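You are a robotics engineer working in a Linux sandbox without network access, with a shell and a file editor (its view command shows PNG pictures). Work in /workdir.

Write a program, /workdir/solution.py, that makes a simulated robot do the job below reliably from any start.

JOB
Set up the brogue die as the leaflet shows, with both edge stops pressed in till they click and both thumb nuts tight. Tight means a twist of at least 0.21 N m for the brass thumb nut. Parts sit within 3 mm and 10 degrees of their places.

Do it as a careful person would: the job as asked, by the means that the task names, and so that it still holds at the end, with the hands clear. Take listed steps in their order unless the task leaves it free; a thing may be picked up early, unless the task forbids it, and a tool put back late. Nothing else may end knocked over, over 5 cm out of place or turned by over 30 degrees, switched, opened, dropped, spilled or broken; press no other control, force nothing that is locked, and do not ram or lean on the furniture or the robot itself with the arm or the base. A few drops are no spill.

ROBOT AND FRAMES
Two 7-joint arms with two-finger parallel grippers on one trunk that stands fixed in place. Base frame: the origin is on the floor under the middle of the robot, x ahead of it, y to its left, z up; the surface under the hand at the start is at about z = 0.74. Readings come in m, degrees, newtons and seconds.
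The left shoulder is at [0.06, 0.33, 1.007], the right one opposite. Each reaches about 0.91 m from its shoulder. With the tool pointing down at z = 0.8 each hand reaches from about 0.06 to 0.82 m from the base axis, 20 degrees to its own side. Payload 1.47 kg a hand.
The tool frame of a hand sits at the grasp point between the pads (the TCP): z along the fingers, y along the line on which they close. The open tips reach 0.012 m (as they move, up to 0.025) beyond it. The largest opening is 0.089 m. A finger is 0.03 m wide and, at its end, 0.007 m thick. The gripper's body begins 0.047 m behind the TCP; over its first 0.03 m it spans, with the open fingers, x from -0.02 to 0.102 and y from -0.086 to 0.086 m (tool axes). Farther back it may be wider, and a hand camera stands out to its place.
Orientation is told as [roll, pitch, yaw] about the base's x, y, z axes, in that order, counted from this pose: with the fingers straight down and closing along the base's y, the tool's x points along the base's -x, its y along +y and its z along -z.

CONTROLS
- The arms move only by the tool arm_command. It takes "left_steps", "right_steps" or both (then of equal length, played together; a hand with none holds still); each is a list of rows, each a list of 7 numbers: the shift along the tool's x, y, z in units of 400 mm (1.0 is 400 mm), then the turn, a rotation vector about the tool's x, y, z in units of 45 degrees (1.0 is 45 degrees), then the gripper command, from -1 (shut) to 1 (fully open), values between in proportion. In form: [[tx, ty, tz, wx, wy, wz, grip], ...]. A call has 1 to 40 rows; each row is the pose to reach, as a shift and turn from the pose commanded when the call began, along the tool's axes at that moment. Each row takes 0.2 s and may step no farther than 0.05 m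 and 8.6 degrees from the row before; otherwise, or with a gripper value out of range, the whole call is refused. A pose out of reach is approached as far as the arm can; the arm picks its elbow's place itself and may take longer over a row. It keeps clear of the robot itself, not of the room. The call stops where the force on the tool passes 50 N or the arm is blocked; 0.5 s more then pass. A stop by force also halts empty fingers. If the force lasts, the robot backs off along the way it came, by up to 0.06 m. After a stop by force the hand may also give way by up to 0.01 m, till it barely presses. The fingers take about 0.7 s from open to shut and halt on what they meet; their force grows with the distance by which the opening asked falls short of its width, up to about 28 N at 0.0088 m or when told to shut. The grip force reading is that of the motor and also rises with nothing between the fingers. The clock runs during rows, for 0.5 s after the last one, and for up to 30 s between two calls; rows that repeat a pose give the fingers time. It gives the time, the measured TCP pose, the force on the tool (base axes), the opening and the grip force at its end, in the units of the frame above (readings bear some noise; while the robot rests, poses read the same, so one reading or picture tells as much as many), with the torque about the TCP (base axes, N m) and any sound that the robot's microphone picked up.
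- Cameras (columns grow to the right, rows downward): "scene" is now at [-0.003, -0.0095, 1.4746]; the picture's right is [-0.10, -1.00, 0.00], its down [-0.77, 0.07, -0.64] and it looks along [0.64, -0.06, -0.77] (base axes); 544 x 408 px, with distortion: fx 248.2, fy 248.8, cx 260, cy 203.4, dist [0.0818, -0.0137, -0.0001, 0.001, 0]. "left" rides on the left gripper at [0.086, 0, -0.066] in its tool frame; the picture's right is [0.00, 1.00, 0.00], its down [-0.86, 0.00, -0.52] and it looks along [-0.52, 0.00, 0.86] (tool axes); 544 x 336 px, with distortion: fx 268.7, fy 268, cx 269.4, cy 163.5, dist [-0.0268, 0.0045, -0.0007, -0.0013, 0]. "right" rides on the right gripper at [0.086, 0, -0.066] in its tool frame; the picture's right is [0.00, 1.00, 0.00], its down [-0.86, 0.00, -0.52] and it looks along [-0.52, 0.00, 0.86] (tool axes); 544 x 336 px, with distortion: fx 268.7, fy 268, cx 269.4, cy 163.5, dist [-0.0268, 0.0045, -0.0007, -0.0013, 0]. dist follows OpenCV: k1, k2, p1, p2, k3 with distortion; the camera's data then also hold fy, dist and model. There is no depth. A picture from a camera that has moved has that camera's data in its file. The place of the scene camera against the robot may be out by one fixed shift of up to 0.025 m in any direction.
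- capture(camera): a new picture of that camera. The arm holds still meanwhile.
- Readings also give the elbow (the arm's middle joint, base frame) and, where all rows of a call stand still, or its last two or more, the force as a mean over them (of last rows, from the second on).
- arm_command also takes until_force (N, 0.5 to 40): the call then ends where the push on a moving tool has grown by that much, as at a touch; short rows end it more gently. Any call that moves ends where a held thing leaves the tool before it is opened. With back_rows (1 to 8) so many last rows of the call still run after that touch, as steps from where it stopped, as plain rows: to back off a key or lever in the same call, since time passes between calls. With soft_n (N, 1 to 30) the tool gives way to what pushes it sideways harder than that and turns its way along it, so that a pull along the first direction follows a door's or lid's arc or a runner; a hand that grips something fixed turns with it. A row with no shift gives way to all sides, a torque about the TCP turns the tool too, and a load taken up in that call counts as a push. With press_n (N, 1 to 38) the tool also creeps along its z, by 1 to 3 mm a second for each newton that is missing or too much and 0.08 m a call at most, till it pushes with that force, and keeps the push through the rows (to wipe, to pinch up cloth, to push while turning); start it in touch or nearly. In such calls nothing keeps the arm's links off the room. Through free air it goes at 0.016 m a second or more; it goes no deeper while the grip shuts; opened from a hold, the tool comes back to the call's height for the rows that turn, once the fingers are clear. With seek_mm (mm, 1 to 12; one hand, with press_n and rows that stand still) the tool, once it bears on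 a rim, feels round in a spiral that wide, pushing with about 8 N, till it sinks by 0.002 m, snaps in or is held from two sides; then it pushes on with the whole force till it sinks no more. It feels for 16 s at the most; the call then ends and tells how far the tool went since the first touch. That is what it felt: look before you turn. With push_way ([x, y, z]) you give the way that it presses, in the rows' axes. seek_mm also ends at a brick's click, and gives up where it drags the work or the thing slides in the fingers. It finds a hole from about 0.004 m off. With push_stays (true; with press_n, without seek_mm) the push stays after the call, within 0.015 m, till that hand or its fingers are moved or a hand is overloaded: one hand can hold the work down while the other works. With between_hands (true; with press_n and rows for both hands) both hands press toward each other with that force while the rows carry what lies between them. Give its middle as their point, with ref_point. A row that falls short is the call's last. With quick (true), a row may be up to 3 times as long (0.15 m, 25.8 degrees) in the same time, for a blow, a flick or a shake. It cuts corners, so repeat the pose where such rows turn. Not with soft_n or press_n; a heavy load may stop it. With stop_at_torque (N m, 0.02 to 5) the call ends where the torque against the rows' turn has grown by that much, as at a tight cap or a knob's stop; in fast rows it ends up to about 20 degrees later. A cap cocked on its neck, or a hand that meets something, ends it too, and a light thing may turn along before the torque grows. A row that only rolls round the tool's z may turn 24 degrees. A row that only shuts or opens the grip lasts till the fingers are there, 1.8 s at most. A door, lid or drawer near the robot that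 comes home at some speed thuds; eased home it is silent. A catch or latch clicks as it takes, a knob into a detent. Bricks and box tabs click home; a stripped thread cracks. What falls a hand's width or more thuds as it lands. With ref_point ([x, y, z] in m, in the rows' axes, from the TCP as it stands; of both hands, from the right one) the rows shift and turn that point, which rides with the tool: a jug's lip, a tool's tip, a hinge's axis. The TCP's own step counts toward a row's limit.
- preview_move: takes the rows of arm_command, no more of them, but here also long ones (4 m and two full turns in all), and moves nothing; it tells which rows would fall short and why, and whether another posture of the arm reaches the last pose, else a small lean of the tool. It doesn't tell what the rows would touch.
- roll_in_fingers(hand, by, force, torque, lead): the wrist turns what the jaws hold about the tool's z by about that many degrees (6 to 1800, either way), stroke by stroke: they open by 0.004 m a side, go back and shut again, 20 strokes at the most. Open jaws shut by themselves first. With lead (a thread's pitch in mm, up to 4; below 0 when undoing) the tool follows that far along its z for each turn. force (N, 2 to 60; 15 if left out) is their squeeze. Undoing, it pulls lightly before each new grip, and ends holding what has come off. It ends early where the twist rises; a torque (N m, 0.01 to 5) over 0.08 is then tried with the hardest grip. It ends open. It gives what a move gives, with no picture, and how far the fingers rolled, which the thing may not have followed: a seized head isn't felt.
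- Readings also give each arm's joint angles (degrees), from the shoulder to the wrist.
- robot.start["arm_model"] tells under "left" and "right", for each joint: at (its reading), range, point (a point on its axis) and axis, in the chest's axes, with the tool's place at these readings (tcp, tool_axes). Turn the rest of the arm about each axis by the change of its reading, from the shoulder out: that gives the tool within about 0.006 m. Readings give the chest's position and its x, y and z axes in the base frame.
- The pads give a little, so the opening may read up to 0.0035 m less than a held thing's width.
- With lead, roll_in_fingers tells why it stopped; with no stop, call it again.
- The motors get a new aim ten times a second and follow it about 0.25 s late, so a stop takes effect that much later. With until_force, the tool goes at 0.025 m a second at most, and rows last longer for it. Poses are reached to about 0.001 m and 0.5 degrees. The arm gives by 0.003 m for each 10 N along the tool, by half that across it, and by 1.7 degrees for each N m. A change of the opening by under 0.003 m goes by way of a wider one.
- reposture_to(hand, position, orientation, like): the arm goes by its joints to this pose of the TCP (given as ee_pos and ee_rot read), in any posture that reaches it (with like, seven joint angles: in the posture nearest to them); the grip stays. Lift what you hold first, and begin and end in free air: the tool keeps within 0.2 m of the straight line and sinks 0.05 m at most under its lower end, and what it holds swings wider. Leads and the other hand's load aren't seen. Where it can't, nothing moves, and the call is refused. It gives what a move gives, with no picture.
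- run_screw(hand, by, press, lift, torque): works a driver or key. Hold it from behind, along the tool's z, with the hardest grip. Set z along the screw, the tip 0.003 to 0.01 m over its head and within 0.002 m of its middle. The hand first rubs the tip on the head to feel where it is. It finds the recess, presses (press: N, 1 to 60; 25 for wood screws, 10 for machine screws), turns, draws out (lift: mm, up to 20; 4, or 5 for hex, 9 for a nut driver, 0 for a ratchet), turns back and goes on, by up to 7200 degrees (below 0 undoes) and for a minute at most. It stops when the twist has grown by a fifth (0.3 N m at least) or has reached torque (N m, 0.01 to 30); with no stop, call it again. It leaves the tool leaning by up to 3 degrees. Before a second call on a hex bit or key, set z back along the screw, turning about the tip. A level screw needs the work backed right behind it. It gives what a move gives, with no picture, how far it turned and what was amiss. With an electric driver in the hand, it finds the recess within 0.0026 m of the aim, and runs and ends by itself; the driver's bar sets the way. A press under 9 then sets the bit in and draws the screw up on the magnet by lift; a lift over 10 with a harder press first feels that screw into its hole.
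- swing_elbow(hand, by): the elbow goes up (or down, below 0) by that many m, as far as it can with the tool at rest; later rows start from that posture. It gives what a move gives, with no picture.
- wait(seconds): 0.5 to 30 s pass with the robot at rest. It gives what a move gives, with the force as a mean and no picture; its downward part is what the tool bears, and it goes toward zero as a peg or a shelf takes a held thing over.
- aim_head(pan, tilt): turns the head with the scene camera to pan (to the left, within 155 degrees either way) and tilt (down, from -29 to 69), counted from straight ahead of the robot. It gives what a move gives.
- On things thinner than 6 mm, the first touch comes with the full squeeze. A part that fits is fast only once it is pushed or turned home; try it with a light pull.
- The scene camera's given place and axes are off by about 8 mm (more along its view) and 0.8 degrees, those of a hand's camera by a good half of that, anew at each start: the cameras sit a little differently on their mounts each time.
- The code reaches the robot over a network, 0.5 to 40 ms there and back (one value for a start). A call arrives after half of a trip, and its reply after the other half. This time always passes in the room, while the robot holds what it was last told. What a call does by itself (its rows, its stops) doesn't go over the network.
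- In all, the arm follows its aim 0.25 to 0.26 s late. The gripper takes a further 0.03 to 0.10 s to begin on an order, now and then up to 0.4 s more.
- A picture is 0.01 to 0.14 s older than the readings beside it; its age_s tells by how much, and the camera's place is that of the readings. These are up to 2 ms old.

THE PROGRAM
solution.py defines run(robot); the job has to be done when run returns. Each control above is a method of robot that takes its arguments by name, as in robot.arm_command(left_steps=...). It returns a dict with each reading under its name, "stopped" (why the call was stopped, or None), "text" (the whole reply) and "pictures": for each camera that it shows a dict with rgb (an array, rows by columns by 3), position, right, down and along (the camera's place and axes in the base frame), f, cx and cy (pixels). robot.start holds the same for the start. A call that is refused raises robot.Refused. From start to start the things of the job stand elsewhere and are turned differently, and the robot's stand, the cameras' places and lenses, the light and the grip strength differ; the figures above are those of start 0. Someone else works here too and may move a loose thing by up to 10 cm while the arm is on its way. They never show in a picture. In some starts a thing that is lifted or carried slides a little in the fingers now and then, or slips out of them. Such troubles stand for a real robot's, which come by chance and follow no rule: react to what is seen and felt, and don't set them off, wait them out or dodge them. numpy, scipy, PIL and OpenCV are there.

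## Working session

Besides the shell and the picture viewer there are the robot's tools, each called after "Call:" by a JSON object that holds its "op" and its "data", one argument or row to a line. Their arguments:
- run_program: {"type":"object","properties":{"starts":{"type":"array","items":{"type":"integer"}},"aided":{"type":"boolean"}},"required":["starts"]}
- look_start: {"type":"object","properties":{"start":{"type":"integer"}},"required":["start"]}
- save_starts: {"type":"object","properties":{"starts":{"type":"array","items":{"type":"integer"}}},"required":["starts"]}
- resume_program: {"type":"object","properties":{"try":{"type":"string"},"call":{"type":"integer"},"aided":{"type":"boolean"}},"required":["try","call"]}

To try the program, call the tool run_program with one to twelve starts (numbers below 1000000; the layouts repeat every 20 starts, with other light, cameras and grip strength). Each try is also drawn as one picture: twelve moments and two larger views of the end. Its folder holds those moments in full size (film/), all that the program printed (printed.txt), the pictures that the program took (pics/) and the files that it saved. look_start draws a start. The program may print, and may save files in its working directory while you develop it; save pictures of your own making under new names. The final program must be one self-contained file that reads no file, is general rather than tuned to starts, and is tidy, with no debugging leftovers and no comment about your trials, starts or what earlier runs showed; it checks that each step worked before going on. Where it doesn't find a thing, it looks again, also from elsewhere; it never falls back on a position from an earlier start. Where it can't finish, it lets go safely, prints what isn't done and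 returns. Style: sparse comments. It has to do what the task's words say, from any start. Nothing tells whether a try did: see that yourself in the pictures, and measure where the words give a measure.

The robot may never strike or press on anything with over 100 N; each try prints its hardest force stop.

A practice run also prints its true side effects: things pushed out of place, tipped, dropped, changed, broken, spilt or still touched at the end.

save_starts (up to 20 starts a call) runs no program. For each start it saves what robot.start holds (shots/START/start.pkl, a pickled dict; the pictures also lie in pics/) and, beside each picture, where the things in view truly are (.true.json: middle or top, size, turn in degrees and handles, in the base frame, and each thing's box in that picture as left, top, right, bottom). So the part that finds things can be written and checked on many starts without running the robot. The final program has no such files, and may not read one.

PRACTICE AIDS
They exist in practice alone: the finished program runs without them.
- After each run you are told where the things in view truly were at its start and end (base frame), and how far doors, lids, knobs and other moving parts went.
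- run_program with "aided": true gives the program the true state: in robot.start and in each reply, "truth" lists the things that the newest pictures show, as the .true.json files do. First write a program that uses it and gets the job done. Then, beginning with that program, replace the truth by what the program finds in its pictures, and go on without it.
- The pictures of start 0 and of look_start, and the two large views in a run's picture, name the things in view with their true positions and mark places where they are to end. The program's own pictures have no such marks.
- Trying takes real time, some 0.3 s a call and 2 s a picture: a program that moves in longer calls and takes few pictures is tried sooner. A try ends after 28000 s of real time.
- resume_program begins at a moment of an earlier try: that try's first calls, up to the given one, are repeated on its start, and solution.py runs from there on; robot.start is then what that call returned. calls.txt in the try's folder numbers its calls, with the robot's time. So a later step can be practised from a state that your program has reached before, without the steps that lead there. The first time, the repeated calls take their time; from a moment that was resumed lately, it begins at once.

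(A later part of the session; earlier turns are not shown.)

```bash
cd /workdir/runs; n=$(grep -n "stop_=" 025_start108/log.txt | head -1 | cut -d: -f1); tail -n +$((n-4)) 025_start108/log.txt | cut -c1-260 | sed -e 's/ j\[[^]]*\]//' | head -90; cat ../src/z_dbg.py
```

```text
    436 r 16 t996 p 683.5,-192.2,867.9 h12 l0 e -1.5,2.7,0.3 a0.3 F 0.2,0.3,-0.5 T0.00 w39.8/40.0 q-15,11,63,-6  
    437 r 3 t997 p 684.6,-195.0,867.5 h12 l0 e -0.4,-0.1,-0.1 a0.3 F -0.1,-0.4,-0.5 T-0.01 w39.8/40.0 q-15,11,63,-6  
    438 r 6 t999 p 684.6,-195.0,847.4 h12 l0 e -0.4,-0.1,-0.2 a0.3 F -0.1,0.1,-0.2 T0.02 w39.8/40.0 q-15,11,60,-6 until=8 
    439 r 2 t1001 p 684.8,-196.0,847.5 h12 l0 e -0.2,-1.1,-0.1 a0.2 F 0.7,-2.0,0.4 T0.01 w29.0/0.0 q-15,11,60,-6  
    440 r 36 t1009 p 684.9,-196.0,847.5 h-2 l-0 e -0.1,-1.1,-0.1 a0.2 F -0.9,-2.2,0.2 T0.04 w29.0/0.0 q-17,13,61,7 stop_=0.33 
    441 r 2 t1010 p 684.9,-196.0,847.5 h-2 l-0 e -0.1,-1.1,-0.1 a0.1 F -0.7,-3.7,0.3 T0.03 w29.0/0.0 q-17,13,61,7  
    442 r 36 t1018 p 684.9,-195.8,847.4 h-16 l-0 e -0.1,-0.9,-0.2 a0.3 F 1.0,-2.0,-0.4 T0.05 w29.0/0.0 q-22,16,62,19 stop_=0.25 
    443 r 0 t1077 p 684.4,-195.6,844.3 h-17 l0 e 0.0,0.0,0.0 a0.0 F 0.0,0.1,0.4 T0.01 w44.4/44.4 q-5,4,60,27  ['fingers rolled: 900.0', 'strokes: 7']
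    444 r 2 t1078 p 685.0,-196.0,844.2 h11 l0 e 0.6,-0.4,-0.1 a0.4 F -0.6,0.3,-0.4 T0.01 w44.4/44.4 q-0,-0,59,2  
    445 r 3 t1080 p 686.3,-195.0,844.2 h12 l0 e 1.3,-0.1,-0.1 a0.2 F 0.1,0.2,0.7 T0.02 w44.4/44.4 q0,-0,59,0  
    446 r 2 t1082 p 686.1,-195.6,844.7 h12 l0 e 1.1,-0.7,0.4 a0.2 F -0.1,0.1,0.1 T0.01 w29.3/0.0 q0,-0,60,0  
    447 r 36 t1090 p 686.0,-195.8,844.7 h-1 l0 e 1.0,-0.9,0.4 a0.5 F 0.6,-1.3,0.7 T0.06 w29.3/0.0 q-2,2,60,13 stop_=0.33 
    448 r 2 t1091 p 686.0,-195.8,844.7 h-1 l0 e 1.0,-0.9,0.4 a0.5 F -0.6,-0.8,0.3 T0.01 w29.3/0.0 q-2,2,60,13  
    449 r 36 t1098 p 685.9,-196.1,844.6 h-15 l0 e 0.9,-1.2,0.3 a0.4 F 2.9,-0.8,0.4 T0.06 w29.3/0.0 q-5,3,60,26 stop_=0.25 
    450 r 0 t1158 p 685.1,-196.1,842.6 h-16 l-0 e 0.0,0.0,0.0 a0.0 F 0.1,-0.1,-0.3 T0.01 w44.4/44.4 q-1,2,60,27  ['fingers rolled: 900.0', 'strokes: 7']
    451 r 2 t1160 p 685.1,-195.6,842.8 h11 l-0 e 0.0,0.5,0.2 a0.4 F -0.3,-0.4,0.1 T0.01 w44.4/44.4 q4,-2,60,2  
    452 r 3 t1161 p 684.8,-195.0,842.6 h12 l-0 e -0.2,-0.1,0.0 a0.4 F 0.1,0.8,0.3 T-0.03 w44.4/44.4 q4,-3,60,2  
    453 r 2 t1162 p 685.0,-195.7,842.7 h12 l-0 e -0.0,-0.8,0.1 a0.5 F -1.0,-2.7,-0.7 T0.00 w29.0/0.0 q4,-3,60,2  
    454 r 36 t1170 p 684.9,-195.7,842.6 h-2 l0 e -0.1,-0.8,0.0 a0.3 F 1.5,-3.5,0.3 T0.03 w29.0/0.0 q2,-1,59,14 stop_=0.33 
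    455 r 2 t1171 p 684.9,-195.7,842.6 h-2 l0 e -0.1,-0.8,0.0 a0.2 F 1.6,-3.4,-0.1 T0.03 w29.0/0.0 q2,-1,59,14  
    456 r 36 t1179 p 684.9,-195.6,842.6 h-16 l0 e -0.1,-0.7,0.0 a0.3 F 0.2,-1.5,-0.4 T0.03 w29.0/0.0 q-1,1,59,28 stop_=0.25 
    457 r 0 t1205 p 684.7,-195.0,842.0 h-76 l-0 e 0.0,0.0,0.0 a0.0 F 0.2,-0.3,0.5 T-0.01 w43.6/43.6 q-12,9,60,83  ['fingers rolled: 271.0', 'strokes: 4', 'stopped: the twist at the wrist rose to the torque asked for']
    458 r 6 t1207 p 684.9,-195.6,842.2 h7 l-0 e 0.2,-0.6,0.2 a0.4 F 0.2,-0.2,-0.1 T0.01 w43.6/43.6 q4,-2,60,6  
    459 r 3 t1208 p 684.7,-195.4,841.8 h12 l-0 e -0.3,-0.5,-0.2 a0.2 F -0.3,-0.1,0.1 T-0.01 w43.6/43.6 q4,-3,60,2  
    460 r 2 t1210 p 684.8,-195.5,841.9 h12 l-0 e -0.2,-0.6,-0.1 a0.2 F -0.1,-0.8,0.7 T0.10 w29.7/0.0 q4,-3,60,2  
    461 r 36 t1220 p 685.3,-195.4,841.9 h-2 l0 e 0.3,-0.5,-0.1 a0.4 F 1.0,-3.9,1.8 T0.16 w29.9/0.0 q2,-2,59,15 stop_=0.33 
    462 r 2 t1221 p 685.2,-195.4,841.9 h-2 l0 e 0.2,-0.5,-0.1 a0.3 F 0.9,-2.6,1.7 T0.05 w29.6/0.0 q2,-2,59,15  
    463 r 36 t1229 p 685.3,-195.5,841.8 h-12 l0 e 0.3,-0.6,-0.2 a3.6 F -0.3,-1.9,0.7 T0.06 w29.0/0.0 q-0,-0,59,24 stop_=0.25 ['stopped in row 29 (right): the torque grew by the amount asked =']
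    464 r 2 t1230 p 685.3,-195.5,841.8 h-12 l0 e 0.0,0.0,0.0 a0.0 F -0.3,-0.7,0.9 T-0.02 w39.2/40.0 q-0,-0,59,24  
    465 r 7 t1233 p 684.8,-195.3,873.3 h-12 l0 e -0.5,0.2,-0.5 a0.1 F 0.4,0.0,-0.2 T-0.01 w39.2/40.0 q-0,-0,63,24  
    466 r 19 t1237 p 560.1,-235.3,884.3 h90 l30 e 0.1,-0.4,-1.0 a0.1 F -0.4,-0.5,0.4 T0.02 w89.1/89.0 q25,31,52,-109  
    pic 064 check
  # nut down 0.78 up 0.43 True
    468 r 15 t1241 p 398.6,-409.9,1066.4 h-0 l0 e -1.3,0.1,-0.6 a0.3 F -1.2,-0.7,-0.1 T0.02 w89.1/89.0 q23,11,82,-24  
    469 l 17 t1245 p 684.8,35.1,867.1 h-25 l-0 e -0.4,0.0,-0.5 a0.2 F 1.0,-0.4,0.3 T0.01 w39.8/40.0 q35,-30,77,12  
    470 l 6 t1247 p 685.2,33.7,848.8 h-25 l-0 e 0.0,-1.4,1.2 a0.3 F -0.5,-0.3,-0.6 T0.03 w39.8/40.0 q35,-31,75,12 until=8 
    471 l 2 t1248 p 686.3,35.8,849.2 h-25 l-0 e 1.1,0.7,1.6 a0.3 F 0.1,3.4,0.4 T0.06 w29.6/0.0 q35,-31,75,12  
    472 l 36 t1256 p 686.2,35.5,849.1 h-39 l-0 e 1.0,0.4,1.5 a0.3 F -0.2,3.6,2.0 T0.02 w29.6/0.0 q36,-32,75,-1 stop_=0.33 
    473 l 2 t1257 p 686.3,35.5,849.1 h-39 l-0 e 1.1,0.4,1.5 a0.3 F -0.8,2.2,2.3 T0.00 w29.6/0.0 q36,-32,75,-1  
    474 l 36 t1265 p 686.2,34.8,849.0 h-53 l0 e 1.0,-0.3,1.4 a0.4 F 3.2,1.0,1.3 T0.00 w29.2/0.0 q38,-33,74,-15 stop_=0.25 
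    475 l 0 t1325 p 685.1,36.2,846.7 h-54 l0 e 0.0,0.0,0.0 a0.0 F -1.3,-0.4,-0.3 T0.01 w44.6/44.6 q13,-11,69,-24  ['fingers rolled: 900.0', 'strokes: 7']
    476 l 2 t1326 p 685.2,36.7,847.2 h-30 l0 e 0.1,0.5,0.5 a0.3 F 0.6,-0.7,-0.2 T-0.03 w44.6/44.6 q8,-7,69,-1  
    477 l 3 t1328 p 685.0,35.7,846.8 h-25 l0 e -0.2,0.6,0.1 a0.5 F -0.6,0.8,-0.1 T-0.02 w44.6/44.6 q8,-7,69,3  
    478 l 2 t1329 p 685.4,36.2,847.0 h-25 l0 e 0.2,1.1,0.3 a0.4 F 0.8,0.8,0.5 T0.01 w29.2/0.0 q8,-7,70,3  
    479 l 36 t1337 p 685.4,36.1,846.9 h-39 l0 e 0.2,1.0,0.2 a0.5 F -1.1,1.7,2.6 T0.05 w29.2/0.0 q10,-9,70,-10 stop_=0.33 
    480 l 2 t1338 p 685.4,36.1,846.9 h-39 l0 e 0.2,1.0,0.2 a0.5 F -0.8,3.2,1.5 T-0.02 w29.2/0.0 q10,-9,70,-10  
    481 l 36 t1346 p 685.2,36.0,846.8 h-53 l0 e 0.0,0.9,0.1 a0.5 F 1.0,0.5,0.6 T0.01 w29.2/0.0 q12,-11,70,-23 stop_=0.25 
    482 l 0 t1407 p 685.0,36.3,843.9 h-54 l0 e 0.0,0.0,0.0 a0.0 F 0.0,0.3,-0.1 T0.00 w44.3/44.3 q8,-8,68,-25  ['fingers rolled: 900.0', 'strokes: 7']
    483 l 2 t1408 p 685.1,35.8,844.7 h-28 l0 e 0.1,-0.5,0.8 a0.4 F -1.0,0.0,-0.5 T0.01 w44.3/44.3 q4,-4,68,-1  
    484 l 3 t1409 p 685.2,35.6,844.2 h-25 l0 e 0.0,0.5,0.3 a0.2 F -0.1,0.3,-0.6 T0.04 w44.3/44.3 q4,-3,70,2  
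    485 l 2 t1410 p 685.5,36.1,844.4 h-25 l0 e 0.3,1.0,0.5 a0.3 F 1.3,0.7,-0.2 T0.03 w29.1/0.0 q4,-3,69,2  
    486 l 36 t1418 p 685.4,36.0,844.3 h-39 l0 e 0.2,0.9,0.4 a0.5 F 0.4,2.1,0.4 T0.03 w29.1/0.0 q6,-6,69,-11 stop_=0.33 
    487 l 2 t1420 p 685.4,35.9,844.3 h-39 l0 e 0.2,0.8,0.4 a0.6 F 0.1,3.5,0.3 T0.01 w29.1/0.0 q6,-6,69,-11  
    488 l 36 t1427 p 685.4,35.8,844.3 h-53 l-0 e 0.2,0.7,0.4 a0.7 F -0.5,3.1,0.8 T0.01 w29.1/0.0 q8,-8,70,-24 stop_=0.25 
    489 l 0 t1464 p 685.2,35.6,843.0 h-79 l0 e 0.0,0.0,0.0 a0.0 F -0.4,-0.3,-0.3 T-0.02 w43.7/43.7 q12,-11,70,-49  ['fingers rolled: 299.0', 'strokes: 5', 'stopped: the twist at the wrist rose to the torque asked for']
    490 l 4 t1465 p 685.4,35.5,843.5 h-30 l0 e 0.2,-0.1,0.5 a0.4 F -0.3,-0.4,-0.3 T0.02 w43.7/43.7 q4,-3,70,-3  
    491 l 3 t1466 p 685.2,35.3,843.3 h-25 l-0 e 0.0,0.2,0.3 a0.1 F 0.4,-0.2,-0.1 T0.01 w43.7/43.7 q3,-3,70,1  
    492 l 2 t1468 p 685.5,36.0,843.5 h-25 l0 e 0.3,0.9,0.5 a0.2 F 1.1,1.1,-1.0 T-0.02 w29.9/0.0 q3,-3,70,1  
    493 l 36 t1477 p 685.4,35.9,843.3 h-39 l0 e 0.2,0.8,0.3 a0.5 F 0.1,1.0,0.1 T0.03 w29.5/0.0 q6,-5,69,-12 stop_=0.33 
    494 l 2 t1478 p 685.3,35.9,843.3 h-39 l0 e 0.1,0.8,0.3 a0.4 F 0.3,0.7,0.3 T-0.05 w29.5/0.0 q6,-5,69,-12  
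    495 l 36 t1485 p 685.7,35.4,843.2 h-47 l-0 e 0.5,0.3,0.2 a6.6 F 1.7,1.6,-0.2 T-0.02 w29.3/0.0 q7,-6,70,-19 stop_=0.25 ['stopped in row 22 (left): the torque grew by the amount asked =']
    496 l 2 t1486 p 685.7,35.4,843.2 h-47 l-0 e 0.0,0.0,0.0 a0.0 F 0.1,-0.1,-0.8 T0.00 w39.7/40.0 q7,-6,70,-19  
    497 l 7 t1488 p 686.7,35.4,875.2 h-47 l-0 e 1.0,0.0,0.0 a0.0 F 0.6,-0.4,0.1 T0.01 w39.2/40.0 q7,-6,74,-19  
    498 l 12 t1492 p 561.3,76.2,887.5 h-90 l30 e 1.1,1.1,2.2 a0.4 F 0.2,0.6,0.6 T0.00 w88.9/89.0 q35,25,42,-89  
    pic 065 check
  # nut down 0.67 up 0.42 True
    500 l 15 t1496 p 398.3,409.7,1066.0 h0 l0 e -1.6,-0.3,-1.0 a0.2 F 0.4,0.1,-0.1 T0.02 w88.9/89.0 q20,9,81,-23  
    501 r 14 t1499 p 686.9,-195.4,860.2 h12 l0 e 1.9,-0.5,-0.4 a0.1 F 0.7,-0.3,0.0 T0.02 w40.3/40.0 q36,-28,66,15  
    502 r 3 t1500 p 684.2,-195.0,860.4 h12 l0 e -0.8,-0.1,-0.2 a0.1 F -0.7,-0.4,0.1 T0.00 w40.3/40.0 q37,-27,65,15  
    503 r 6 t1502 p 683.3,-194.3,841.2 h12 l0 e -1.7,0.6,0.6 a0.1 F -0.4,-0.4,-0.1 T-0.02 w40.3/40.0 q36,-28,63,15 until=8 
    504 r 2 t1504 p 683.8,-196.0,841.5 h12 l0 e -1.2,-1.1,0.9 a0.2 F -0.2,-2.4,0.7 T0.05 w29.4/0.0 q36,-28,63,15  
    505 r 36 t1515 p 683.5,-195.8,841.1 h-2 l0 e -1.5,-0.9,0.5 a0.2 F 1.9,-2.8,-1.1 T0.14 w29.9/0.0 q33,-26,62,28 stop_=0.33 
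    506 r 2 t1516 p 683.5,-195.8,841.1 h-2 l0 e -1.5,-0.9,0.5 a0.1 F 1.8,-2.1,0.1 T0.05 w29.9/0.0 q33,-26,62,28  
    507 r 36 t1526 p 683.4,-195.5,841.5 h-15 l0 e -1.6,-0.6,0.9 a0.8 F 0.2,-4.1,0.0 T0.24 w29.0/0.0 q30,-24,61,40 stop_=0.25 
    508 r 0 t1537 p 683.4,-195.5,841.6 h-16 l0 e 0.0,0.0,0.0 a0.0 F -0.2,-0.4,-0.8 T-0.02 w44.7/44.7 q29,-23,61,41  ['fingers rolled: 1.0', 'strokes: 2', 'stopped: the twist at the wrist rose to the torque asked for']
    509 r 3 t1538 p 683.4,-195.3,841.2 h25 l1 e 0.0,0.2,-0.4 a0.4 F -0.1,-0.3,0.3 T0.04 w44.7/44.7 q36,-28,62,2  
    510 r 4 t1540 p 685.2,-195.5,841.4 h12 l0 e 0.2,-0.6,-0.2 a0.1 F -0.1,0.1,0.9 T0.02 w44.7/44.7 q33,-26,63,14  
    511 r 2 t1541 p 685.1,-195.5,841.3 h12 l0 e 0.1,-0.6,-0.3 a0.2 F 0.0,-0.7,0.7 T0.01 w29.3/0.0 q33,-26,63,14  
    512 r 36 t1554 p 685.7,-195.6,841.2 h-2 l0 e 0.7,-0.7,-0.4 a0.4 F -0.5,-3.0,0.2 T0.18 w30.3/0.0 q32,-25,63,27 stop_=0.33 
    513 r 2 t1556 p 685.7,-195.6,841.2 h-2 l0 e 0.7,-0.7,-0.4 a0.4 F 0.1,-2.6,-0.2 T0.03 w30.3/0.0 q32,-25,62,27  
    514 r 36 t1564 p 685.1,-195.8,841.4 h-16 l0 e 0.1,-0.9,-0.2 a0.4 F -1.0,-3.4,0.1 T0.31 w28.8/0.0 q29,-22,62,40 stop_=0.25 
    515 r 0 t1626 p 683.7,-194.2,841.3 h-77 l-0 e 0.0,0.0,0.0 a0.0 F 0.9,0.5,1.2 T-0.02 w44.5/44.5 q-3,2,60,88  ['fingers rolled: 233.0', 'strokes: 9']
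    516 r 6 t1628 p 683.0,-194.6,841.8 h11 l-0 e -0.7,-0.4,0.5 a0.4 F -0.3,0.1,-0.2 T-0.02 w44.5/44.5 q13,-9,60,6  
    517 r 3 t1629 p 684.7,-195.3,841.4 h12 l-0 e -0.3,-0.4,0.1 a0.3 F 0.2,-0.2,0.2 T-0.02 w44.5/44.5 q13,-10,60,5  
    518 r 2 t1630 p 684.7,-195.5,841.4 h12 l-0 e -0.3,-0.6,0.1 a0.3 F -0.1,-0.1,0.1 T-0.07 w29.5/0.0 q13,-10,60,5  
    519 r 36 t1632 p 684.7,-195.5,841.4 h12 l-0 e -0.3,-0.6,0.1 a13.9 F -1.2,-0.1,1.0 T0.21 w29.5/0.0 q13,-10,60,5 stop_=0.33 ['stopped in row 4 (right): the torque grew by the amount asked =']
    520 r 2 t1633 p 684.7,-195.5,841.4 h12 l-0 e 0.0,0.0,0.0 a0.1 F 0.4,-0.3,-0.1 T0.00 w38.8/40.0 q13,-10,60,5  
    521 r 7 t1635 p 684.9,-195.1,873.8 h12 l-0 e 0.2,0.4,0.4 a0.1 F 0.2,0.7,-0.1 T0.00 w38.8/40.0 q13,-9,64,5  
    522 r 16 t1639 p 561.4,-234.3,884.9 h90 l30 e 1.4,0.6,-0.4 a0.1 F -0.2,-0.5,-0.7 T0.01 w88.8/89.0 q42,24,50,-105  
    pic 066 check
import pickle, time
_n = [0]
_calls = [0]
_truth = [None]
_job = [None]
_log = open("log.txt", "w", buffering=1)
def lprint(*a): _log.write(" ".join(map(str, a)) + "\n")
def dbg(*a):
    lprint("  #", *a)
def _f(v, k=1): return ",".join("%.1f" % (x * k) for x in v)
def _p(part):
    D = _job[0].scene.die
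    return "%s[%s tilt%.0f dir%.0f s%.2f %s]" % (part.kind.name.split()[0], _f(D.local(part.middle), 1e3), part.tilt, bearing(part.frame.axes[:, 2]), part.score, part.state)
def _hl(pose):
    return "h%.0f l%.0f" % (wrap(heading_of(pose.axes)), np.degrees(np.arctan2(pose.axes[2, 0], -pose.axes[2, 2])))
def trace(arm, n, options):
    r, s = arm.reading, arm.side
    extra = [l.replace("the force on the tool changed by as much as was asked; the commanded pose now lies on the row's line, as far along as the tool got", "touch").replace("; the commanded pose is now the measured one", " =").replace(" hand)", ")") for l in r["text"].split("\n") if not l.startswith(("left_", "right_", "time_s", "chest", "head", "left joints allow", "right joints allow"))]
    lprint("   ", _calls[0], s[0], n, "t%.0f" % r["time_s"], "p", _f(arm.pose.origin, 1e3), _hl(arm.pose), "e", _f(arm.pose.origin - arm.aim.origin, 1e3), "a%.1f" % np.linalg.norm(angle(arm.pose.axes, arm.aim.axes)),
          "F", _f(r[s + "_wrist_force"]), "T%.2f" % r[s + "_ft_torque"][2], "w%.1f/%.1f" % (arm.width * 1e3, arm.opening * 1e3), "q" + ",".join("%.0f" % q for q in np.array(r[s + "_joint angles"])[[2, 4, 5, 6]]), " ".join("%s=%s" % (k[:5], v) for k, v in (options or {}).items() if k != "push_way"), extra or "")
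def keep(arm, name, picture):
    _n[0] += 1
    lprint("    pic %03d" % _n[0], name)
    j = _job[0]
    die = j.scene and j.scene.die
    d = dict(truth=_truth[0], side=arm.side, mount=arm.mount, pose=(arm.pose.origin, arm.pose.axes), width=arm.width, camera=arm.camera, wood=arm.wood,
             die=die and (die.origin, die.axes), parts=[(p.kind.name, p.frame.origin, p.frame.axes, p.state) for p in (j.scene.parts if j.scene else [])])
    d["picture"] = dict(picture, rgb=cv2.imencode(".png", picture["rgb"])[1])
    pickle.dump(d, open("v%03d_%s.pkl" % (_n[0], name), "wb"))
class Counted:
    def __init__(s, r): s._r = r; s.start = r.start; s.Refused = r.Refused
    def __getattr__(s, k):
        f = getattr(s._r, k)
        def g(**kw):
            r = f(**kw); _calls[0] += 1
            if k == "capture": _truth[0] = r.get("truth")
            return r
        return g

_print = print
def print(*a):
    _print(*a); lprint("PRINT", *a)
```

```bash
cd /workdir/runs; ls 027_start113 028_start113 | grep -v "^v0" | head -40; cat 027_start113/printed.txt | tail -30; tail -75 027_start113/calls.txt | cut -c1-200
```

```text
027_start113:
calls.txt
film
film.png
pics
printed.txt
solution.py

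028_start113:
calls.txt
film
film.png
log.txt
pics
printed.txt
solution.py
Stopped: a thumb nut was not found. Not done: tightening the thumb nuts.
465 1335.3 s roll_in_fingers
466 1336.0 s arm_command
467 1337.1 s arm_command
468 1338.4 s arm_command
469 1347.8 s arm_command
470 1348.7 s arm_command
471 1356.4 s arm_command
472 1367.7 s roll_in_fingers
473 1368.6 s arm_command
474 1369.7 s arm_command
475 1371.0 s arm_command
476 1380.7 s arm_command
477 1381.7 s arm_command
478 1389.8 s arm_command
479 1457.3 s roll_in_fingers
480 1459.2 s arm_command
481 1460.9 s arm_command
482 1462.3 s arm_command
483 1473.3 s arm_command
484 1474.2 s arm_command
485 1481.9 s arm_command
486 1495.4 s roll_in_fingers
487 1496.5 s arm_command
488 1498.3 s arm_command
489 1499.4 s arm_command
490 1501.3 s arm_command
491 1502.4 s arm_command
492 1505.1 s arm_command
493 1508.4 s reposture_to
494 1511.9 s arm_command
495 1511.9 s capture
496 1514.7 s arm_command
497 1514.7 s capture
498 1516.4 s arm_command
499 1517.5 s arm_command
500 1517.5 s capture
501 1522.1 s arm_command
502 1523.2 s arm_command
503 1523.2 s capture
504 1526.8 s arm_command
505 1530.2 s arm_command
506 1530.2 s capture
507 1531.9 s arm_command
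508 1534.4 s arm_command
509 1535.9 s reposture_to
510 1537.6 s arm_command
511 1538.7 s arm_command
512 1542.0 s arm_command
513 1542.0 s capture
514 1543.8 s arm_command
515 1543.8 s capture
516 1548.7 s arm_command
517 1548.7 s capture
518 1549.9 s arm_command
519 1552.2 s arm_command
520 1555.2 s reposture_to
521 1557.3 s arm_command
522 1557.3 s capture
523 1560.0 s arm_command
524 1560.0 s capture
525 1562.4 s arm_command
526 1562.4 s capture
527 1565.1 s arm_command
528 1567.6 s arm_command
529 1568.7 s arm_command
530 1568.7 s capture
531 1571.2 s arm_command
532 1572.3 s arm_command
533 1572.3 s capture
534 1575.1 s arm_command
535 1575.1 s capture
536 1577.1 s arm_command
537 1578.2 s arm_command
538 1578.2 s capture
539 1580.4 s arm_command
```

```bash
cd /workdir/src; cat c_sight.py
```

```text
def wood_colour(views, die):
    """The board's colour in this camera, against which all colours are judged."""
    points = die.world(np.array([[(x, y, BOARD) for y in range(-100, 101, 5)] for x in (-70, -60, -50, 70, 80)]) * MM)
    return np.median(np.concatenate([view.sample(points)[view.sees(points)] for view in views]), 0)


def disc(size):
    return cv2.getStructuringElement(cv2.MORPH_ELLIPSE, (size, size))


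def likeness(view, colour):
    """How much each pixel looks like that colour, from 0 to 1. Steel and black are told from what is round them."""
    rgb = cv2.GaussianBlur(view.rgb.astype(np.float32), (0, 0), 0.6)
    logs = np.log((rgb + 4) / (view.wood + 4))
    green, blue = logs[..., 1] - logs[..., 0], logs[..., 2] - logs[..., 0]
    glare = ramp(rgb[..., 1], 210, 230) * ramp(rgb[..., 1] - rgb[..., 2], 40, 65)
    gold = np.maximum(glare, ramp(2.3 * green - blue, 0.15, 0.45) * ramp(-blue, 0.15, 0.45))
    red = ramp(-green, 0.3, 0.7) * ramp(blue - green, -0.5, -0.2)
    plain = (1 - gold) * (1 - red) * ramp(blue, 1.5, 1.1)
    if colour == "red":
        return red
    ground = cv2.medianBlur(view.rgb, 35 if colour == "steel" else 61) + 4.0
    tint = np.log(ground[..., 2] / ground[..., 0] * (view.wood[0] + 4) / (view.wood[2] + 4))
    if colour == "gold":
        # Against a cold ground the blurred rim is too pale to count by itself.
        return np.maximum(gold, cv2.dilate(gold, disc(5)) * ramp((tint - blue) / np.maximum(tint + 0.7, 0.6), 0.2, 0.5))
    shade = np.log(ground.max(2) / (rgb.max(2) + 4))
    # On wood only the hue counts, as a shadow would pass for a part.
    on_wood, off_wood = ramp(blue - tint, 0.1, 0.22), ramp(tint, 0.25, 0.45)
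    if colour == "black":
        return plain * np.maximum(on_wood * ramp(shade, 0.2, 0.5), ramp(shade + 0.55 * off_wood, 0.9, 1.3))
    on_blue = ramp(tint - blue, 0.3, 0.5) * (tint > 1.1)
    steel = np.max([on_wood, off_wood * ramp(np.abs(shade), 0.07, 0.25), on_blue], 0)
    return cv2.morphologyEx(plain * steel, cv2.MORPH_CLOSE, disc(5))


def outline(kind, middles, axes, eye, sunk):
    """Silhouette points of the kind at many poses, their outward normals and the length that each stands for."""
    knots, radii = np.array(kind.profile, float).T * MM
    radii = radii * (1.08 if kind.flats else 1)
    step = (kind.length - sunk) / 10
    heights = sunk + step * (np.arange(20) // 2 + 0.5)
    axes, sight = axes[:, None], unit(middles - eye)[:, None]
    side = unit(np.cross(axes + 1e-6, sight))
    sides = side * np.resize([1, -1], (20, 1))
    flanks = sides * np.interp(heights, knots, radii)[:, None] + axes * heights[:, None]

    turn = np.radians(np.arange(15, 360, 30))[:, None]
    facing = (axes * sight).sum(-1, keepdims=True)
    ways = np.abs(facing) * side * np.cos(turn) + np.cross(sight, side) * np.sin(turn)
    along = (unit(ways) * axes).sum(-1, keepdims=True)
    knots = np.maximum(knots, sunk)
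    rim = (along * knots + np.sqrt(1.000001 - along ** 2) * radii).argmax(-1)
    radials = side * np.cos(turn) + np.sign(facing) * np.cross(axes, side) * np.sin(turn)
    ends = radials * radii[rim, None] + axes * knots[rim, None]

    points = np.concatenate([flanks, ends], 1) + middles[:, None] - axes * kind.length / 2
    dark_mouth = (kind is LARGE) * (rim == len(knots) - 1) * ramp(-facing[:, 0], 0.2, 0.6)
    lengths = np.c_[np.sqrt(1.000001 - facing[:, 0] ** 2) * np.full(20, step),
                    np.linalg.norm(ways, axis=-1) * radii[rim] * np.pi / 6 * (1 - dark_mouth)]
    normals = np.concatenate([sides, unit(ways)], 1)
    return points - normals * kind.fringe * MM, normals, lengths


def climb(rate, start, spread, rounds=10):
    """Cross-entropy search for the best-rated vector near `start`."""
    random, spread = np.random.default_rng(0), np.array(spread, float)
    for _ in range(rounds):
        trials = start + random.normal(size=(100, len(start))) * spread
        trials[0] = start
        elite = trials[np.argsort(rate(trials))[-10:]]
        start, spread = elite.mean(0), 0.3 * spread + 0.7 * elite.std(0)
    return start, rate(start[None])[0]


class Relief:
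    """Heights in mm over the bench, in cells of 1 mm in the die's frame."""
    CORNER, SIZE = np.array([-450, -750]), np.array([800, 1300])

    def __init__(self, die):
        self.die, self.heights = die, np.full(self.SIZE, BENCH, np.float32)

    def cells(self, points):
        local = self.die.local(points) / MM
        return np.clip(np.rint(local[..., :2] - self.CORNER).astype(np.int32), 0, self.SIZE - 1), local[..., 2]

    def add(self, points):
        """Raises the cells under a convex body to its top."""
        cells, z = self.cells(np.reshape(points, (-1, 3)))
        low, high = cells.min(0), cells.max(0) + 1
        mask = cv2.fillConvexPoly(np.zeros(high - low, np.uint8), cv2.convexHull((cells - low)[:, ::-1].copy()), 1)
        patch = self.heights[low[0]:high[0], low[1]:high[1]]
        patch[mask > 0] = np.maximum(patch[mask > 0], z.max())

    def widened(self, mm):
        wide = Relief(self.die)
        wide.heights = (cv2.dilate if mm > 0 else cv2.erode)(self.heights, disc(2 * abs(mm) + 1))
        return wide

    def gaps(self, points):
        """How far the points are above it, mm."""
        cells, z = self.cells(points)
        return z - self.heights[cells[..., 0], cells[..., 1]]

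    def hit(self, view, pixels, lift):
        """Where the pixels' rays come down to `lift` over it."""
        points = np.stack([view.on_level(pixels, self.die.at(0, 0, z)[2] + lift) for z in range(36, BENCH - 3, -2)])
        return points[(self.gaps(points) * MM <= lift + 0.1 * MM).argmax(0), np.arange(len(pixels))]


class Scene:
    """The die's frame, the fixed things round it, and the parts as last seen."""

    def __init__(self, die):
        self.die, self.parts = die, []
        self.misses = []  # parts as they were believed to lie when the fingers missed them
        self.clutter = np.zeros((0, 3))  # holes, labels and shadows that look like steel
        self.at_first = []  # finders of steel and black parts on the pictures taken before any was moved

    def of(self, kind, *states):
        return [part for part in self.parts if part.kind is kind and (not states or part.state in states)]

    def occupant(self, hole, without=None):
        return any(part is not without and part.state != "loose" and part.kind.store and
                   apart(part.frame.origin, self.die.at(*hole)) < 3 * MM for part in self.parts)

    def free_seats(self, kind):
        taken = [part.frame.origin for part in self.of(kind, "seated")]
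        return [seat for seat in kind.seats if all(apart(point, self.die.at(*seat)) > 3 * MM for point in taken)]

    def home(self, kind, seat):
        return self.die.within(*seat, kind.home, kind.headings[0] if kind.flats else 0)

    def sockets(self, kind, without):
        """The ways in which a part of the kind can stand in a free hole or on a free stud."""
        for host in [host for host in PUNCHES if host.thickness >= kind.thickness] if kind in PUNCHES else [kind]:
            for seat in self.free_seats(host):
                yield Part(kind, self.home(host, seat), "seated" if host is kind else "loose")
                if kind in (SPRING, NUT):
                    yield Part(kind, self.die.within(*seat, PLATE_TOP), "seated" if kind is NUT else "loose")
            for hole in host.store:
                if not self.occupant(hole, without):
                    yield Part(kind, self.die.within(*hole, BOARD), "stored")

    def misses_at(self, part):
        return [miss for miss in self.misses if miss.kind is part.kind and apart(miss.middle, part.middle) < 12 * MM]

    def doubt(self, part):
        return MISS_DOUBT * len(self.misses_at(part))

    def box(self, x0, x1, y0, y1, top, bottom=BENCH):
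        corners = (x0, y0), (x1, y0), (x1, y1), (x0, y1)
        return self.die.world(np.array([[(*corner, z) for corner in corners] for z in (bottom, top)]) * MM)

    def studs(self):
        return [self.box(x - 4, x + 4, y - 4, y + 4, STUD_TOP, 0) for x, y in STUDS]

    def ground(self, without=None):
        """What a part can lie on."""
        relief = Relief(self.die)
        for block in BLOCKS.values():
            relief.add(self.box(*block))
        for plate in self.of(PLATE):
            if plate is not without:
                relief.add(plate.rings())
        return relief

    def obstacles(self, without=None):
        relief = self.ground(without)
        for body in self.studs() + [piece for part in self.parts if part is not without for piece in part.pieces()]:
            relief.add(body)
        rearmost = [self.die.local(part.middle)[0] / MM for part in self.of(SPRING) + self.of(NUT)]
        foot = max(LEAFLET_X, max(rearmost, default=0) + 24)
        for x in range(0, 100, 4):
            relief.add(self.box(foot + x, 350, -330, 330, BENCH + 3.7 * (x + 4)))
        return relief

    def note_clutter(self, views):
        points = self.die.world(np.mgrid[-350:LEAFLET_X + 50, -450:430, :1].T[0] * MM)
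        points[..., 2] -= self.ground().gaps(points) * MM
        alike, seen = 0, 0
        for view in views:
            clear = self.clear_pixels(view, SMALL, None).astype(np.float32)
            weight = view.sees(points) * view.sample(points, clear)
            alike += weight * view.sample(points, np.maximum(likeness(view, "steel"), likeness(view, "black")))
            seen += weight
        fixed = np.all([seen > 0.5] + [~plate.covers(points, 9 * MM) for plate in self.of(PLATE)], 0)
        self.clutter = points[fixed & (alike > 0.45 * seen)]
        self.at_first = [Finder(self, kind, [view]) for kind in (SMALL, DIAMOND) for view in views]

    def lookalike(self, part):
        """How well the first pictures already showed such a part there."""
        finders = [finder for finder in self.at_first
                   if finder.kind is part.kind and finder.views[0].sees(part.middle, 15)]
        finders.sort(key=lambda finder: apart(finder.views[0].position, part.middle))
        return max([0] + [finder.rate(part.pose, maps=finder.maps)[0] for finder in finders[:2]])

    def uncluttered_pixels(self, view):
        mask = np.ones(view.rgb.shape[:2], np.uint8)
        columns, rows = np.rint(view.pixels(self.clutter[view.sees(self.clutter)])).astype(int).T
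        mask[rows, columns] = 0
        return cv2.erode(mask, disc(3))

    def clear_pixels(self, view, kind, without):
        """The pixels that show neither the fingers nor a known thing that could pass for the kind."""
        mask = np.ones(view.rgb.shape[:2], np.uint8)

        def cover(points):
            points = np.reshape(points, (-1, 3))
            if view.sees(points, -40).any():
                cv2.fillConvexPoly(mask, cv2.convexHull(np.rint(view.pixels(points)).astype(np.int32)), 0)

        y, z = view.opening / 2, tip_reach(view.opening) * MM
        for sign in (1, -1):
            cover(view.hand.world(list(product((-16 * MM, 16 * MM), (sign * (y - MM), sign * (y + 9 * MM)),
                                               (z - 42 * MM, z + MM)))))
            cover(view.hand.world(list(product((-16 * MM, 16 * MM), (sign * y, sign * (y + 34 * MM)),
                                               (-50 * MM, z - 28 * MM)))))
        hidden = PUNCHES if self.of(PLATE, "seated") else ()
        for part in self.parts:
            alike = part.kind is not PLATE and (kind.drab or part.kind.colour == kind.colour)
            for piece in part.pieces() if alike and part is not without and part.kind not in hidden else ():
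                cover(piece)
        # Side faces are dark, and the die's front bears a yellow label.
        blocks = [self.box(-36, -35, -50, 50, 0, BOARD)]
        if kind.drab:
            for stud in self.studs():
                cover(stud)
            for plate, (x, y, _, radius) in product(self.of(PLATE), PLATE_PATTERN):
                cover(plate.frame.world([y, x, PLATE.length] + radius * spokes(12)))
            blocks = [self.box(*BLOCKS[name], BOARD) for name in ("die", "rack", "holder")]
            blocks += [self.box(*BLOCKS["board"])] + [plate.rings() for plate in self.of(PLATE)]
        for block in blocks:
            for a, b in zip(block.swapaxes(0, 1), np.roll(block.swapaxes(0, 1), -1, 0)):
                if np.cross(b[0] - a[0], UP) @ (view.position - a[0]) > 0:
                    posts = np.linspace(a, b, 9)
                    for piece in zip(posts, posts[1:]):
                        cover(piece)
        return cv2.erode(mask, disc(3))


class Finder:
    """Fits the silhouette of one kind of part to some pictures. `without` is the known part that may be the one."""

    def __init__(self, scene, kind, views, without=None):
        self.scene, self.kind, self.views, self.without = scene, kind, views, without
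        self.maps = [np.dstack([likeness(view, kind.colour), scene.clear_pixels(view, kind, without),
                                cv2.GaussianBlur(np.log(view.rgb[..., ::2] + 12.0), (0, 0), 0.6)]).astype(np.float32)
                     for view in views]

    @cached_property
    def ground(self):
        return self.scene.ground(self.without).widened(-2)

    @cached_property
    def search_maps(self):
        maps = [image.copy() for image in self.maps]
        for view, image in zip(self.views, maps) if self.kind.drab else ():
            image[..., 1] *= self.scene.uncluttered_pixels(view)
        return maps

    def rate(self, poses, offsets=(0.8, 2.0), sunk=0.0, maps=None):
        """Likeness just inside the silhouette less that just outside; poses are rows of middle and axis."""
        total, seen, whole = 0, 0, 0
        for view, image in zip(self.views, maps or self.search_maps):
            points, normals, lengths = outline(self.kind, poses[:, :3], unit(poses[:, 3:]), view.position, sunk)
            for offset in offsets:
                inner, outer = (view.sample(points + normals * side * offset * MM, image) for side in (-1, 1))
                weights = lengths * np.clip(inner[..., 1] * outer[..., 1], 0, 1)
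                contrast = inner[..., 0] - outer[..., 0]
                if self.kind.drab and offset < 1:
                    tangents = np.cross(unit(points - view.position), normals) * offset * MM
                    across = np.linalg.norm((inner - outer)[..., 2:], axis=-1)
                    along = np.linalg.norm((view.sample(points + tangents, image)
                                            - view.sample(points - tangents, image))[..., 2:], axis=-1)
                    contrast = 1.3 * (across - along) / (across + along + 0.1) * (0.4 + 0.6 * inner[..., 0])
                total += (weights * contrast).sum(1)
                seen, whole = seen + weights.sum(1), whole + lengths.sum(1)
        return total / np.maximum(seen, 0.65 * whole)

    def gapes(self, mouth):
        """Whether all pictures show the hole at that point dark and empty."""
        ring = spokes(12)[None] * MM
        return all(np.median(view.sample(mouth + 2.2 * ring).max(-1))
                   < 0.44 * np.median(view.sample(mouth + 7.5 * ring).max(-1)) for view in self.views)

    def bore(self, poses):
        """How dark the middle of the nearer end is against the face round it."""
        axes, turn = unit(poses[:, None, 3:]), np.radians(np.arange(0, 360, 45))[:, None]
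        side = unit(np.cross(axes + 1e-6, UP))
        radials, total = side * np.cos(turn) + np.cross(axes, side) * np.sin(turn), 0
        for view, image in zip(self.views, self.maps):
            facing = np.sign((axes * (view.position - poses[:, None, :3])).sum(-1, keepdims=True))
            end = poses[:, None, :3] + axes * facing * self.kind.length / 2
            inner, outer = (view.sample(end + radials * radius * MM, image)[..., 2] for radius in (2.5, 5.5))
            total += ramp(outer - inner, 0, 0.5).mean(1)
        return total / len(self.views)

    def streak(self, poses):
        """Correlation of the pictures with the bright streak along a lying steel punch, which narrows at its tip."""
        along, across = (grid.ravel() * MM for grid in np.meshgrid(np.arange(-3, 53, 1.5), np.linspace(-4.5, 4.5, 11)))
        model = np.maximum(0, 1 - (2.5 * across / SMALL.width(along / MM)) ** 2) * (along > 0) * (along < SMALL.length)
        poses = self.resting(poses)[:, None]
        middles, axes, total = poses[..., :3], poses[..., 3:], 0
        for view, image in zip(self.views, self.maps):
            side = unit(np.cross(axes, middles - view.position))
            points = middles + axes * (along[:, None] - SMALL.length / 2) + side * across[:, None]
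            light = np.exp(view.sample(points, image)[..., 2])
            total += unit(light - light.mean(1, keepdims=True)) @ unit(model - model.mean())
        return total / len(self.views)

    def by_streak(self, part):
        """The small punch placed by its streak where that is clear: on grey, its outline is lost in its shadow."""
        if part.kind is not SMALL or abs(part.tilt - 90) > 5 or part.score < SEEN / 2:
            return part
        starts = part.pose[0], part.pose[0] * [1, 1, 1, -1, -1, -1]
        pose, match = max((climb(self.streak, start, [2 * MM, 2 * MM, 0, 0.06, 0.06, 0]) for start in starts),
                          key=lambda fit: fit[1])
        pose = self.resting(pose[None])[0]
        return Part.along(SMALL, pose[:3], pose[3:], part.score + match - 0.8) if match > 0.8 else part

    def fit(self, poses):
        poses = self.resting(poses)
        return 0.75 * self.rate(poses) + 0.25 * self.bore(poses) if self.kind is NUT else self.rate(poses)

    def skirts(self, part):
        """Whether the part lies along a step, whose shadow can pass for steel."""
        side = unit(np.cross(part.frame.axes[:, 2], UP)) * 11 * MM
        ends = part.frame.world([[0, 0, 0], UP * part.kind.length])
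        return np.all(np.abs(self.ground.gaps(ends + side) - self.ground.gaps(ends - side)) > 3)

    def sunk(self, part):
        return max(0, -self.ground.gaps(part.frame.origin)) * MM if part.tilt < 35 else 0

    def leaning(self, part):
        """The punch in its loose hole at the slant that the pictures show."""
        sunk = self.sunk(part)
        pivot = part.frame.origin + UP * sunk / 2

        def rate(slopes):
            axes = unit(np.c_[slopes, np.ones(len(slopes))])
            return self.rate(np.c_[pivot + axes * (self.kind.length - sunk) / 2, axes], sunk=sunk, maps=self.maps)

        slope = np.clip(climb(rate, np.zeros(2), [0.15, 0.15], 5)[0], -0.45, 0.45)
        slope *= np.linalg.norm(slope) > 0.12
        axes = spin(np.degrees(np.cross(UP, unit([*slope, 1])))) @ part.frame.axes
        return Part(self.kind, Frame(pivot - axes[:, 2] * sunk / 2, axes), part.state)

    def score(self, part):
        sunk = self.sunk(part)
        score = self.rate(part.pose, (1.5, 2.5), sunk, self.maps)[0]
        if self.kind is SMALL and sunk > 10 * MM and self.gapes(part.frame.origin + UP * sunk):
            return 0
        return score - HOLE_DOUBT * (self.kind is DIAMOND and sunk > 10 * MM)

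    def resting(self, poses):
        """The poses, raised or lowered till they touch what is under them."""
        heights = np.unique(np.r_[np.array(self.kind.profile)[:, 0], np.arange(0, self.kind.length / MM, 4)])
        axes = unit(poses[:, 3:])
        side = unit(np.cross(axes + [1e-6, 0, 0], UP))
        radials = np.stack([side, -side, np.cross(axes, side), np.cross(side, axes)], 1)[:, :, None]
        points = (poses[:, None, None, :3] + axes[:, None, None] * (heights[:, None] * MM - self.kind.length / 2)
                  + radials * self.kind.width(heights)[:, None] / 2)
        return np.c_[poses[:, :3] - UP * self.ground.gaps(points).min((1, 2))[:, None] * MM, axes]

    def guesses(self, near, radius):
        """Standing and lying poses behind the pixels of the part's colour."""
        lying = spokes(24)[:12 if self.kind is SPRING else 24]
        standing = [UP, -UP] if self.kind is NUT else [UP]
        poses = [np.zeros((0, 6))]
        for view, image in zip(self.views, self.search_maps):
            cores = cv2.blur(image[..., 0] * image[..., 1], (3, 3)) > 0.6
            pixels = np.argwhere(cores[::3, ::3])[:, ::-1] * 3.0
            for axes, lift in ((lying, self.kind.thickness / 2), (standing, self.kind.length / 2)):
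                middles = self.ground.hit(view, pixels, lift) if len(pixels) else np.zeros((0, 3))
                x, y, _ = self.scene.die.local(middles).T / MM
                rear = LEAFLET_X + (10 if self.kind.drab else 45)
                keep = (apart(middles, near) < radius) & (x < rear) & (y > -420) & (y < 400)
                poses += [np.c_[middles[keep], np.tile(axis, (keep.sum(), 1))] for axis in axes]
        return np.concatenate(poses)

    def fits(self, near, radius):
        """The best-fitting poses and their scores. A slanting one takes two pictures to tell."""
        poses, fits = self.guesses(near, radius), []
        if not len(poses):
            return fits
        batches = np.array_split(poses, len(poses) // 3000 + 1)
        scores = np.concatenate([self.rate(batch, (2.5,)) for batch in batches])
        scores[apart(poses[:, :3], near) < 25 * MM] *= 1.3

        def refine(start, spread, rounds, doubt=0.0):
            pose, score = climb(self.fit, start, [2 * MM, 2 * MM, 0, *spread], rounds)
            overturned = self.kind is not SPRING and unit(pose[3:])[2] < (0.3 if self.kind is NUT else -0.9)
            fits.append((self.resting(pose[None])[0], score - doubt - 2 * SLANT_DOUBT * overturned))

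        while scores.max() > 0.15 and len(fits) < 20:
            start = poses[scores.argmax()]
            distances = np.linalg.norm(poses[:, :3] - start[:3], axis=1)
            scores[(distances < 9 * MM) & (poses[:, 3:] @ start[3:] > 0.8)] = 0
            scores[distances < 40 * MM] *= 0.9
            refine(start, np.array([0.12, 0.12, 0]) * (start[5] == 0), 7)
        for start, _ in sorted(fits, key=lambda fit: -fit[1])[:3 * (len(self.views) > 1)]:
            for way in (1, -1):
                refine(start * [1, 1, 1, way, way, way], [0.3, 0.3, 0.3], 16, SLANT_DOUBT)
        if fits and self.kind is NUT and len(self.views) > 1:
            middle = max(fits, key=lambda fit: fit[1])[0][:3]
            for turn in range(0, 360, 60):
                refine(np.r_[middle, spin(UP * turn) @ unit([1, 0, 1])], [0.2, 0.2, 0.2], 12, SLANT_DOUBT)
        return fits

    def find(self, near, radius):
        """The parts within `radius` of `near`, the likeliest first."""
        found = [Part.along(self.kind, pose[:3], unit(pose[3:]), score) for pose, score in self.fits(near, radius)]
        for part in self.scene.sockets(self.kind, self.without):
            if apart(part.middle, near) < radius:
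                part.score = 1.15 * self.score(part)
                found.append(part)
                if self.kind in PUNCHES and part.state != "seated":
                    found.append(self.leaning(part))
                    found[-1].score = 1.15 * self.score(found[-1]) - 2 * SLANT_DOUBT
        for part in found:
            part.score -= self.scene.doubt(part) + EDGE_DOUBT * (self.kind.drab and self.skirts(part))
            part.score -= self.scene.lookalike(part) * (part.state != "seated")
        parts = []
        for part in sorted(found, key=lambda part: -part.score):
            if all(apart(part.middle, other.middle) > 16 * MM for other in parts):
                parts.append(self.by_streak(part))
        return parts


def plate_by_holes(views, face):
    """The plate, fitted to the holes round where they would be in that top face."""
    for _ in range(3):
        sightings = [(view, *measure_holes(view, face, PLATE_PATTERN, 2.5 * MM)) for view in views]
        if sum(len(points) for _, points, _ in sightings) < 6:
            return None
        fit = least_squares(lambda v: np.concatenate(
            [(view.pixels(face.moved(v[:3], v[3:]).world(points)) - pixels).ravel()
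             for view, points, pixels in sightings] + [v[3:5] / 8]), np.zeros(6), loss="soft_l1", f_scale=0.3)
        face = face.moved(fit.x[:3], fit.x[3:])
    return Part(PLATE, face.within(0, 0, -PLATE.length / MM, 90), score=1) if np.median(np.abs(fit.fun)) < 0.4 else None


def plate_by_silhouette(scene, views):
    """The plate at any slant, fitted to the largest blue patch."""
    patches, clear = [], [scene.clear_pixels(view, PLATE, None) for view in views]
    for view in views:
        blue = is_blue(cv2.GaussianBlur(view.rgb, (0, 0), 0.8)).astype(np.uint8)
        rims = cv2.findContours(blue, cv2.RETR_EXTERNAL, cv2.CHAIN_APPROX_SIMPLE)[0]
        rim = max(rims, key=cv2.contourArea, default=None)
        if rim is None or cv2.contourArea(rim) < 1500:
            return None
        patches.append(cv2.fillConvexPoly(np.zeros_like(blue), cv2.convexHull(rim), 1))
    points = np.concatenate([view.on_level(np.argwhere(patch)[::20, ::-1], scene.die.origin[2])
                             for view, patch in zip(views, patches)])
    length = np.linalg.svd(points - points.mean(0), full_matrices=False)[2][0]
    rough = Frame(points.mean(0), spin(UP * bearing(length)))

    def posed(v):
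        return Part(PLATE, rough * Frame(v[:3] * MM, spin([0, *v[4:]]) @ spin([v[3], 0, 0])))

    def overlap(v):
        both, either, corners = 0, 1, posed(v).surface(2)
        for view, patch, mask in zip(views, patches, clear):
            hull = cv2.convexHull(np.rint(view.pixels(corners) * 16).astype(np.int32))
            drawn = cv2.fillConvexPoly(np.zeros_like(patch), hull, 1, shift=4)
            both += cv2.countNonZero(drawn & patch & mask)
            either += cv2.countNonZero((drawn | patch) & mask)
        return both / either

    def rate(trials):
        return np.array([overlap(v) for v in trials])

    fits = [climb(rate, np.array([0, 0, 0, roll, 0, 0.0]), [25, 12, 15, 15, 6, 4], 14) for roll in (-60, -20, 20, 60)]
    best, score = climb(rate, max(fits, key=lambda fit: fit[1])[0], [4, 3, 4, 5, 2, 1], 20)
    part = posed(best)
    if part.tilt > 90:
        part.frame = part.frame * Frame(UP * PLATE.length, spin([180, 0, 0]))
    part.score = 2 * score - 1.1
    return part


def find_plate(scene, views):
    """The stripper plate: exactly where it lies about level, else roughly."""
    for top, view in product((-4, -14, -28, 8, 22, PLATE_TOP, 46), views):
        face = find_pattern(view, PLATE_PATTERN, scene.die.at(0, 0, top)[2], True)
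        plate = face and plate_by_holes(views, face)
        if plate:
            return [plate]
    rough = plate_by_silhouette(scene, views)
    if rough is None:
        return []
    return [rough.stands and plate_by_holes(views, rough.frame.within(0, 0, PLATE.length / MM, 90)) or rough]
```

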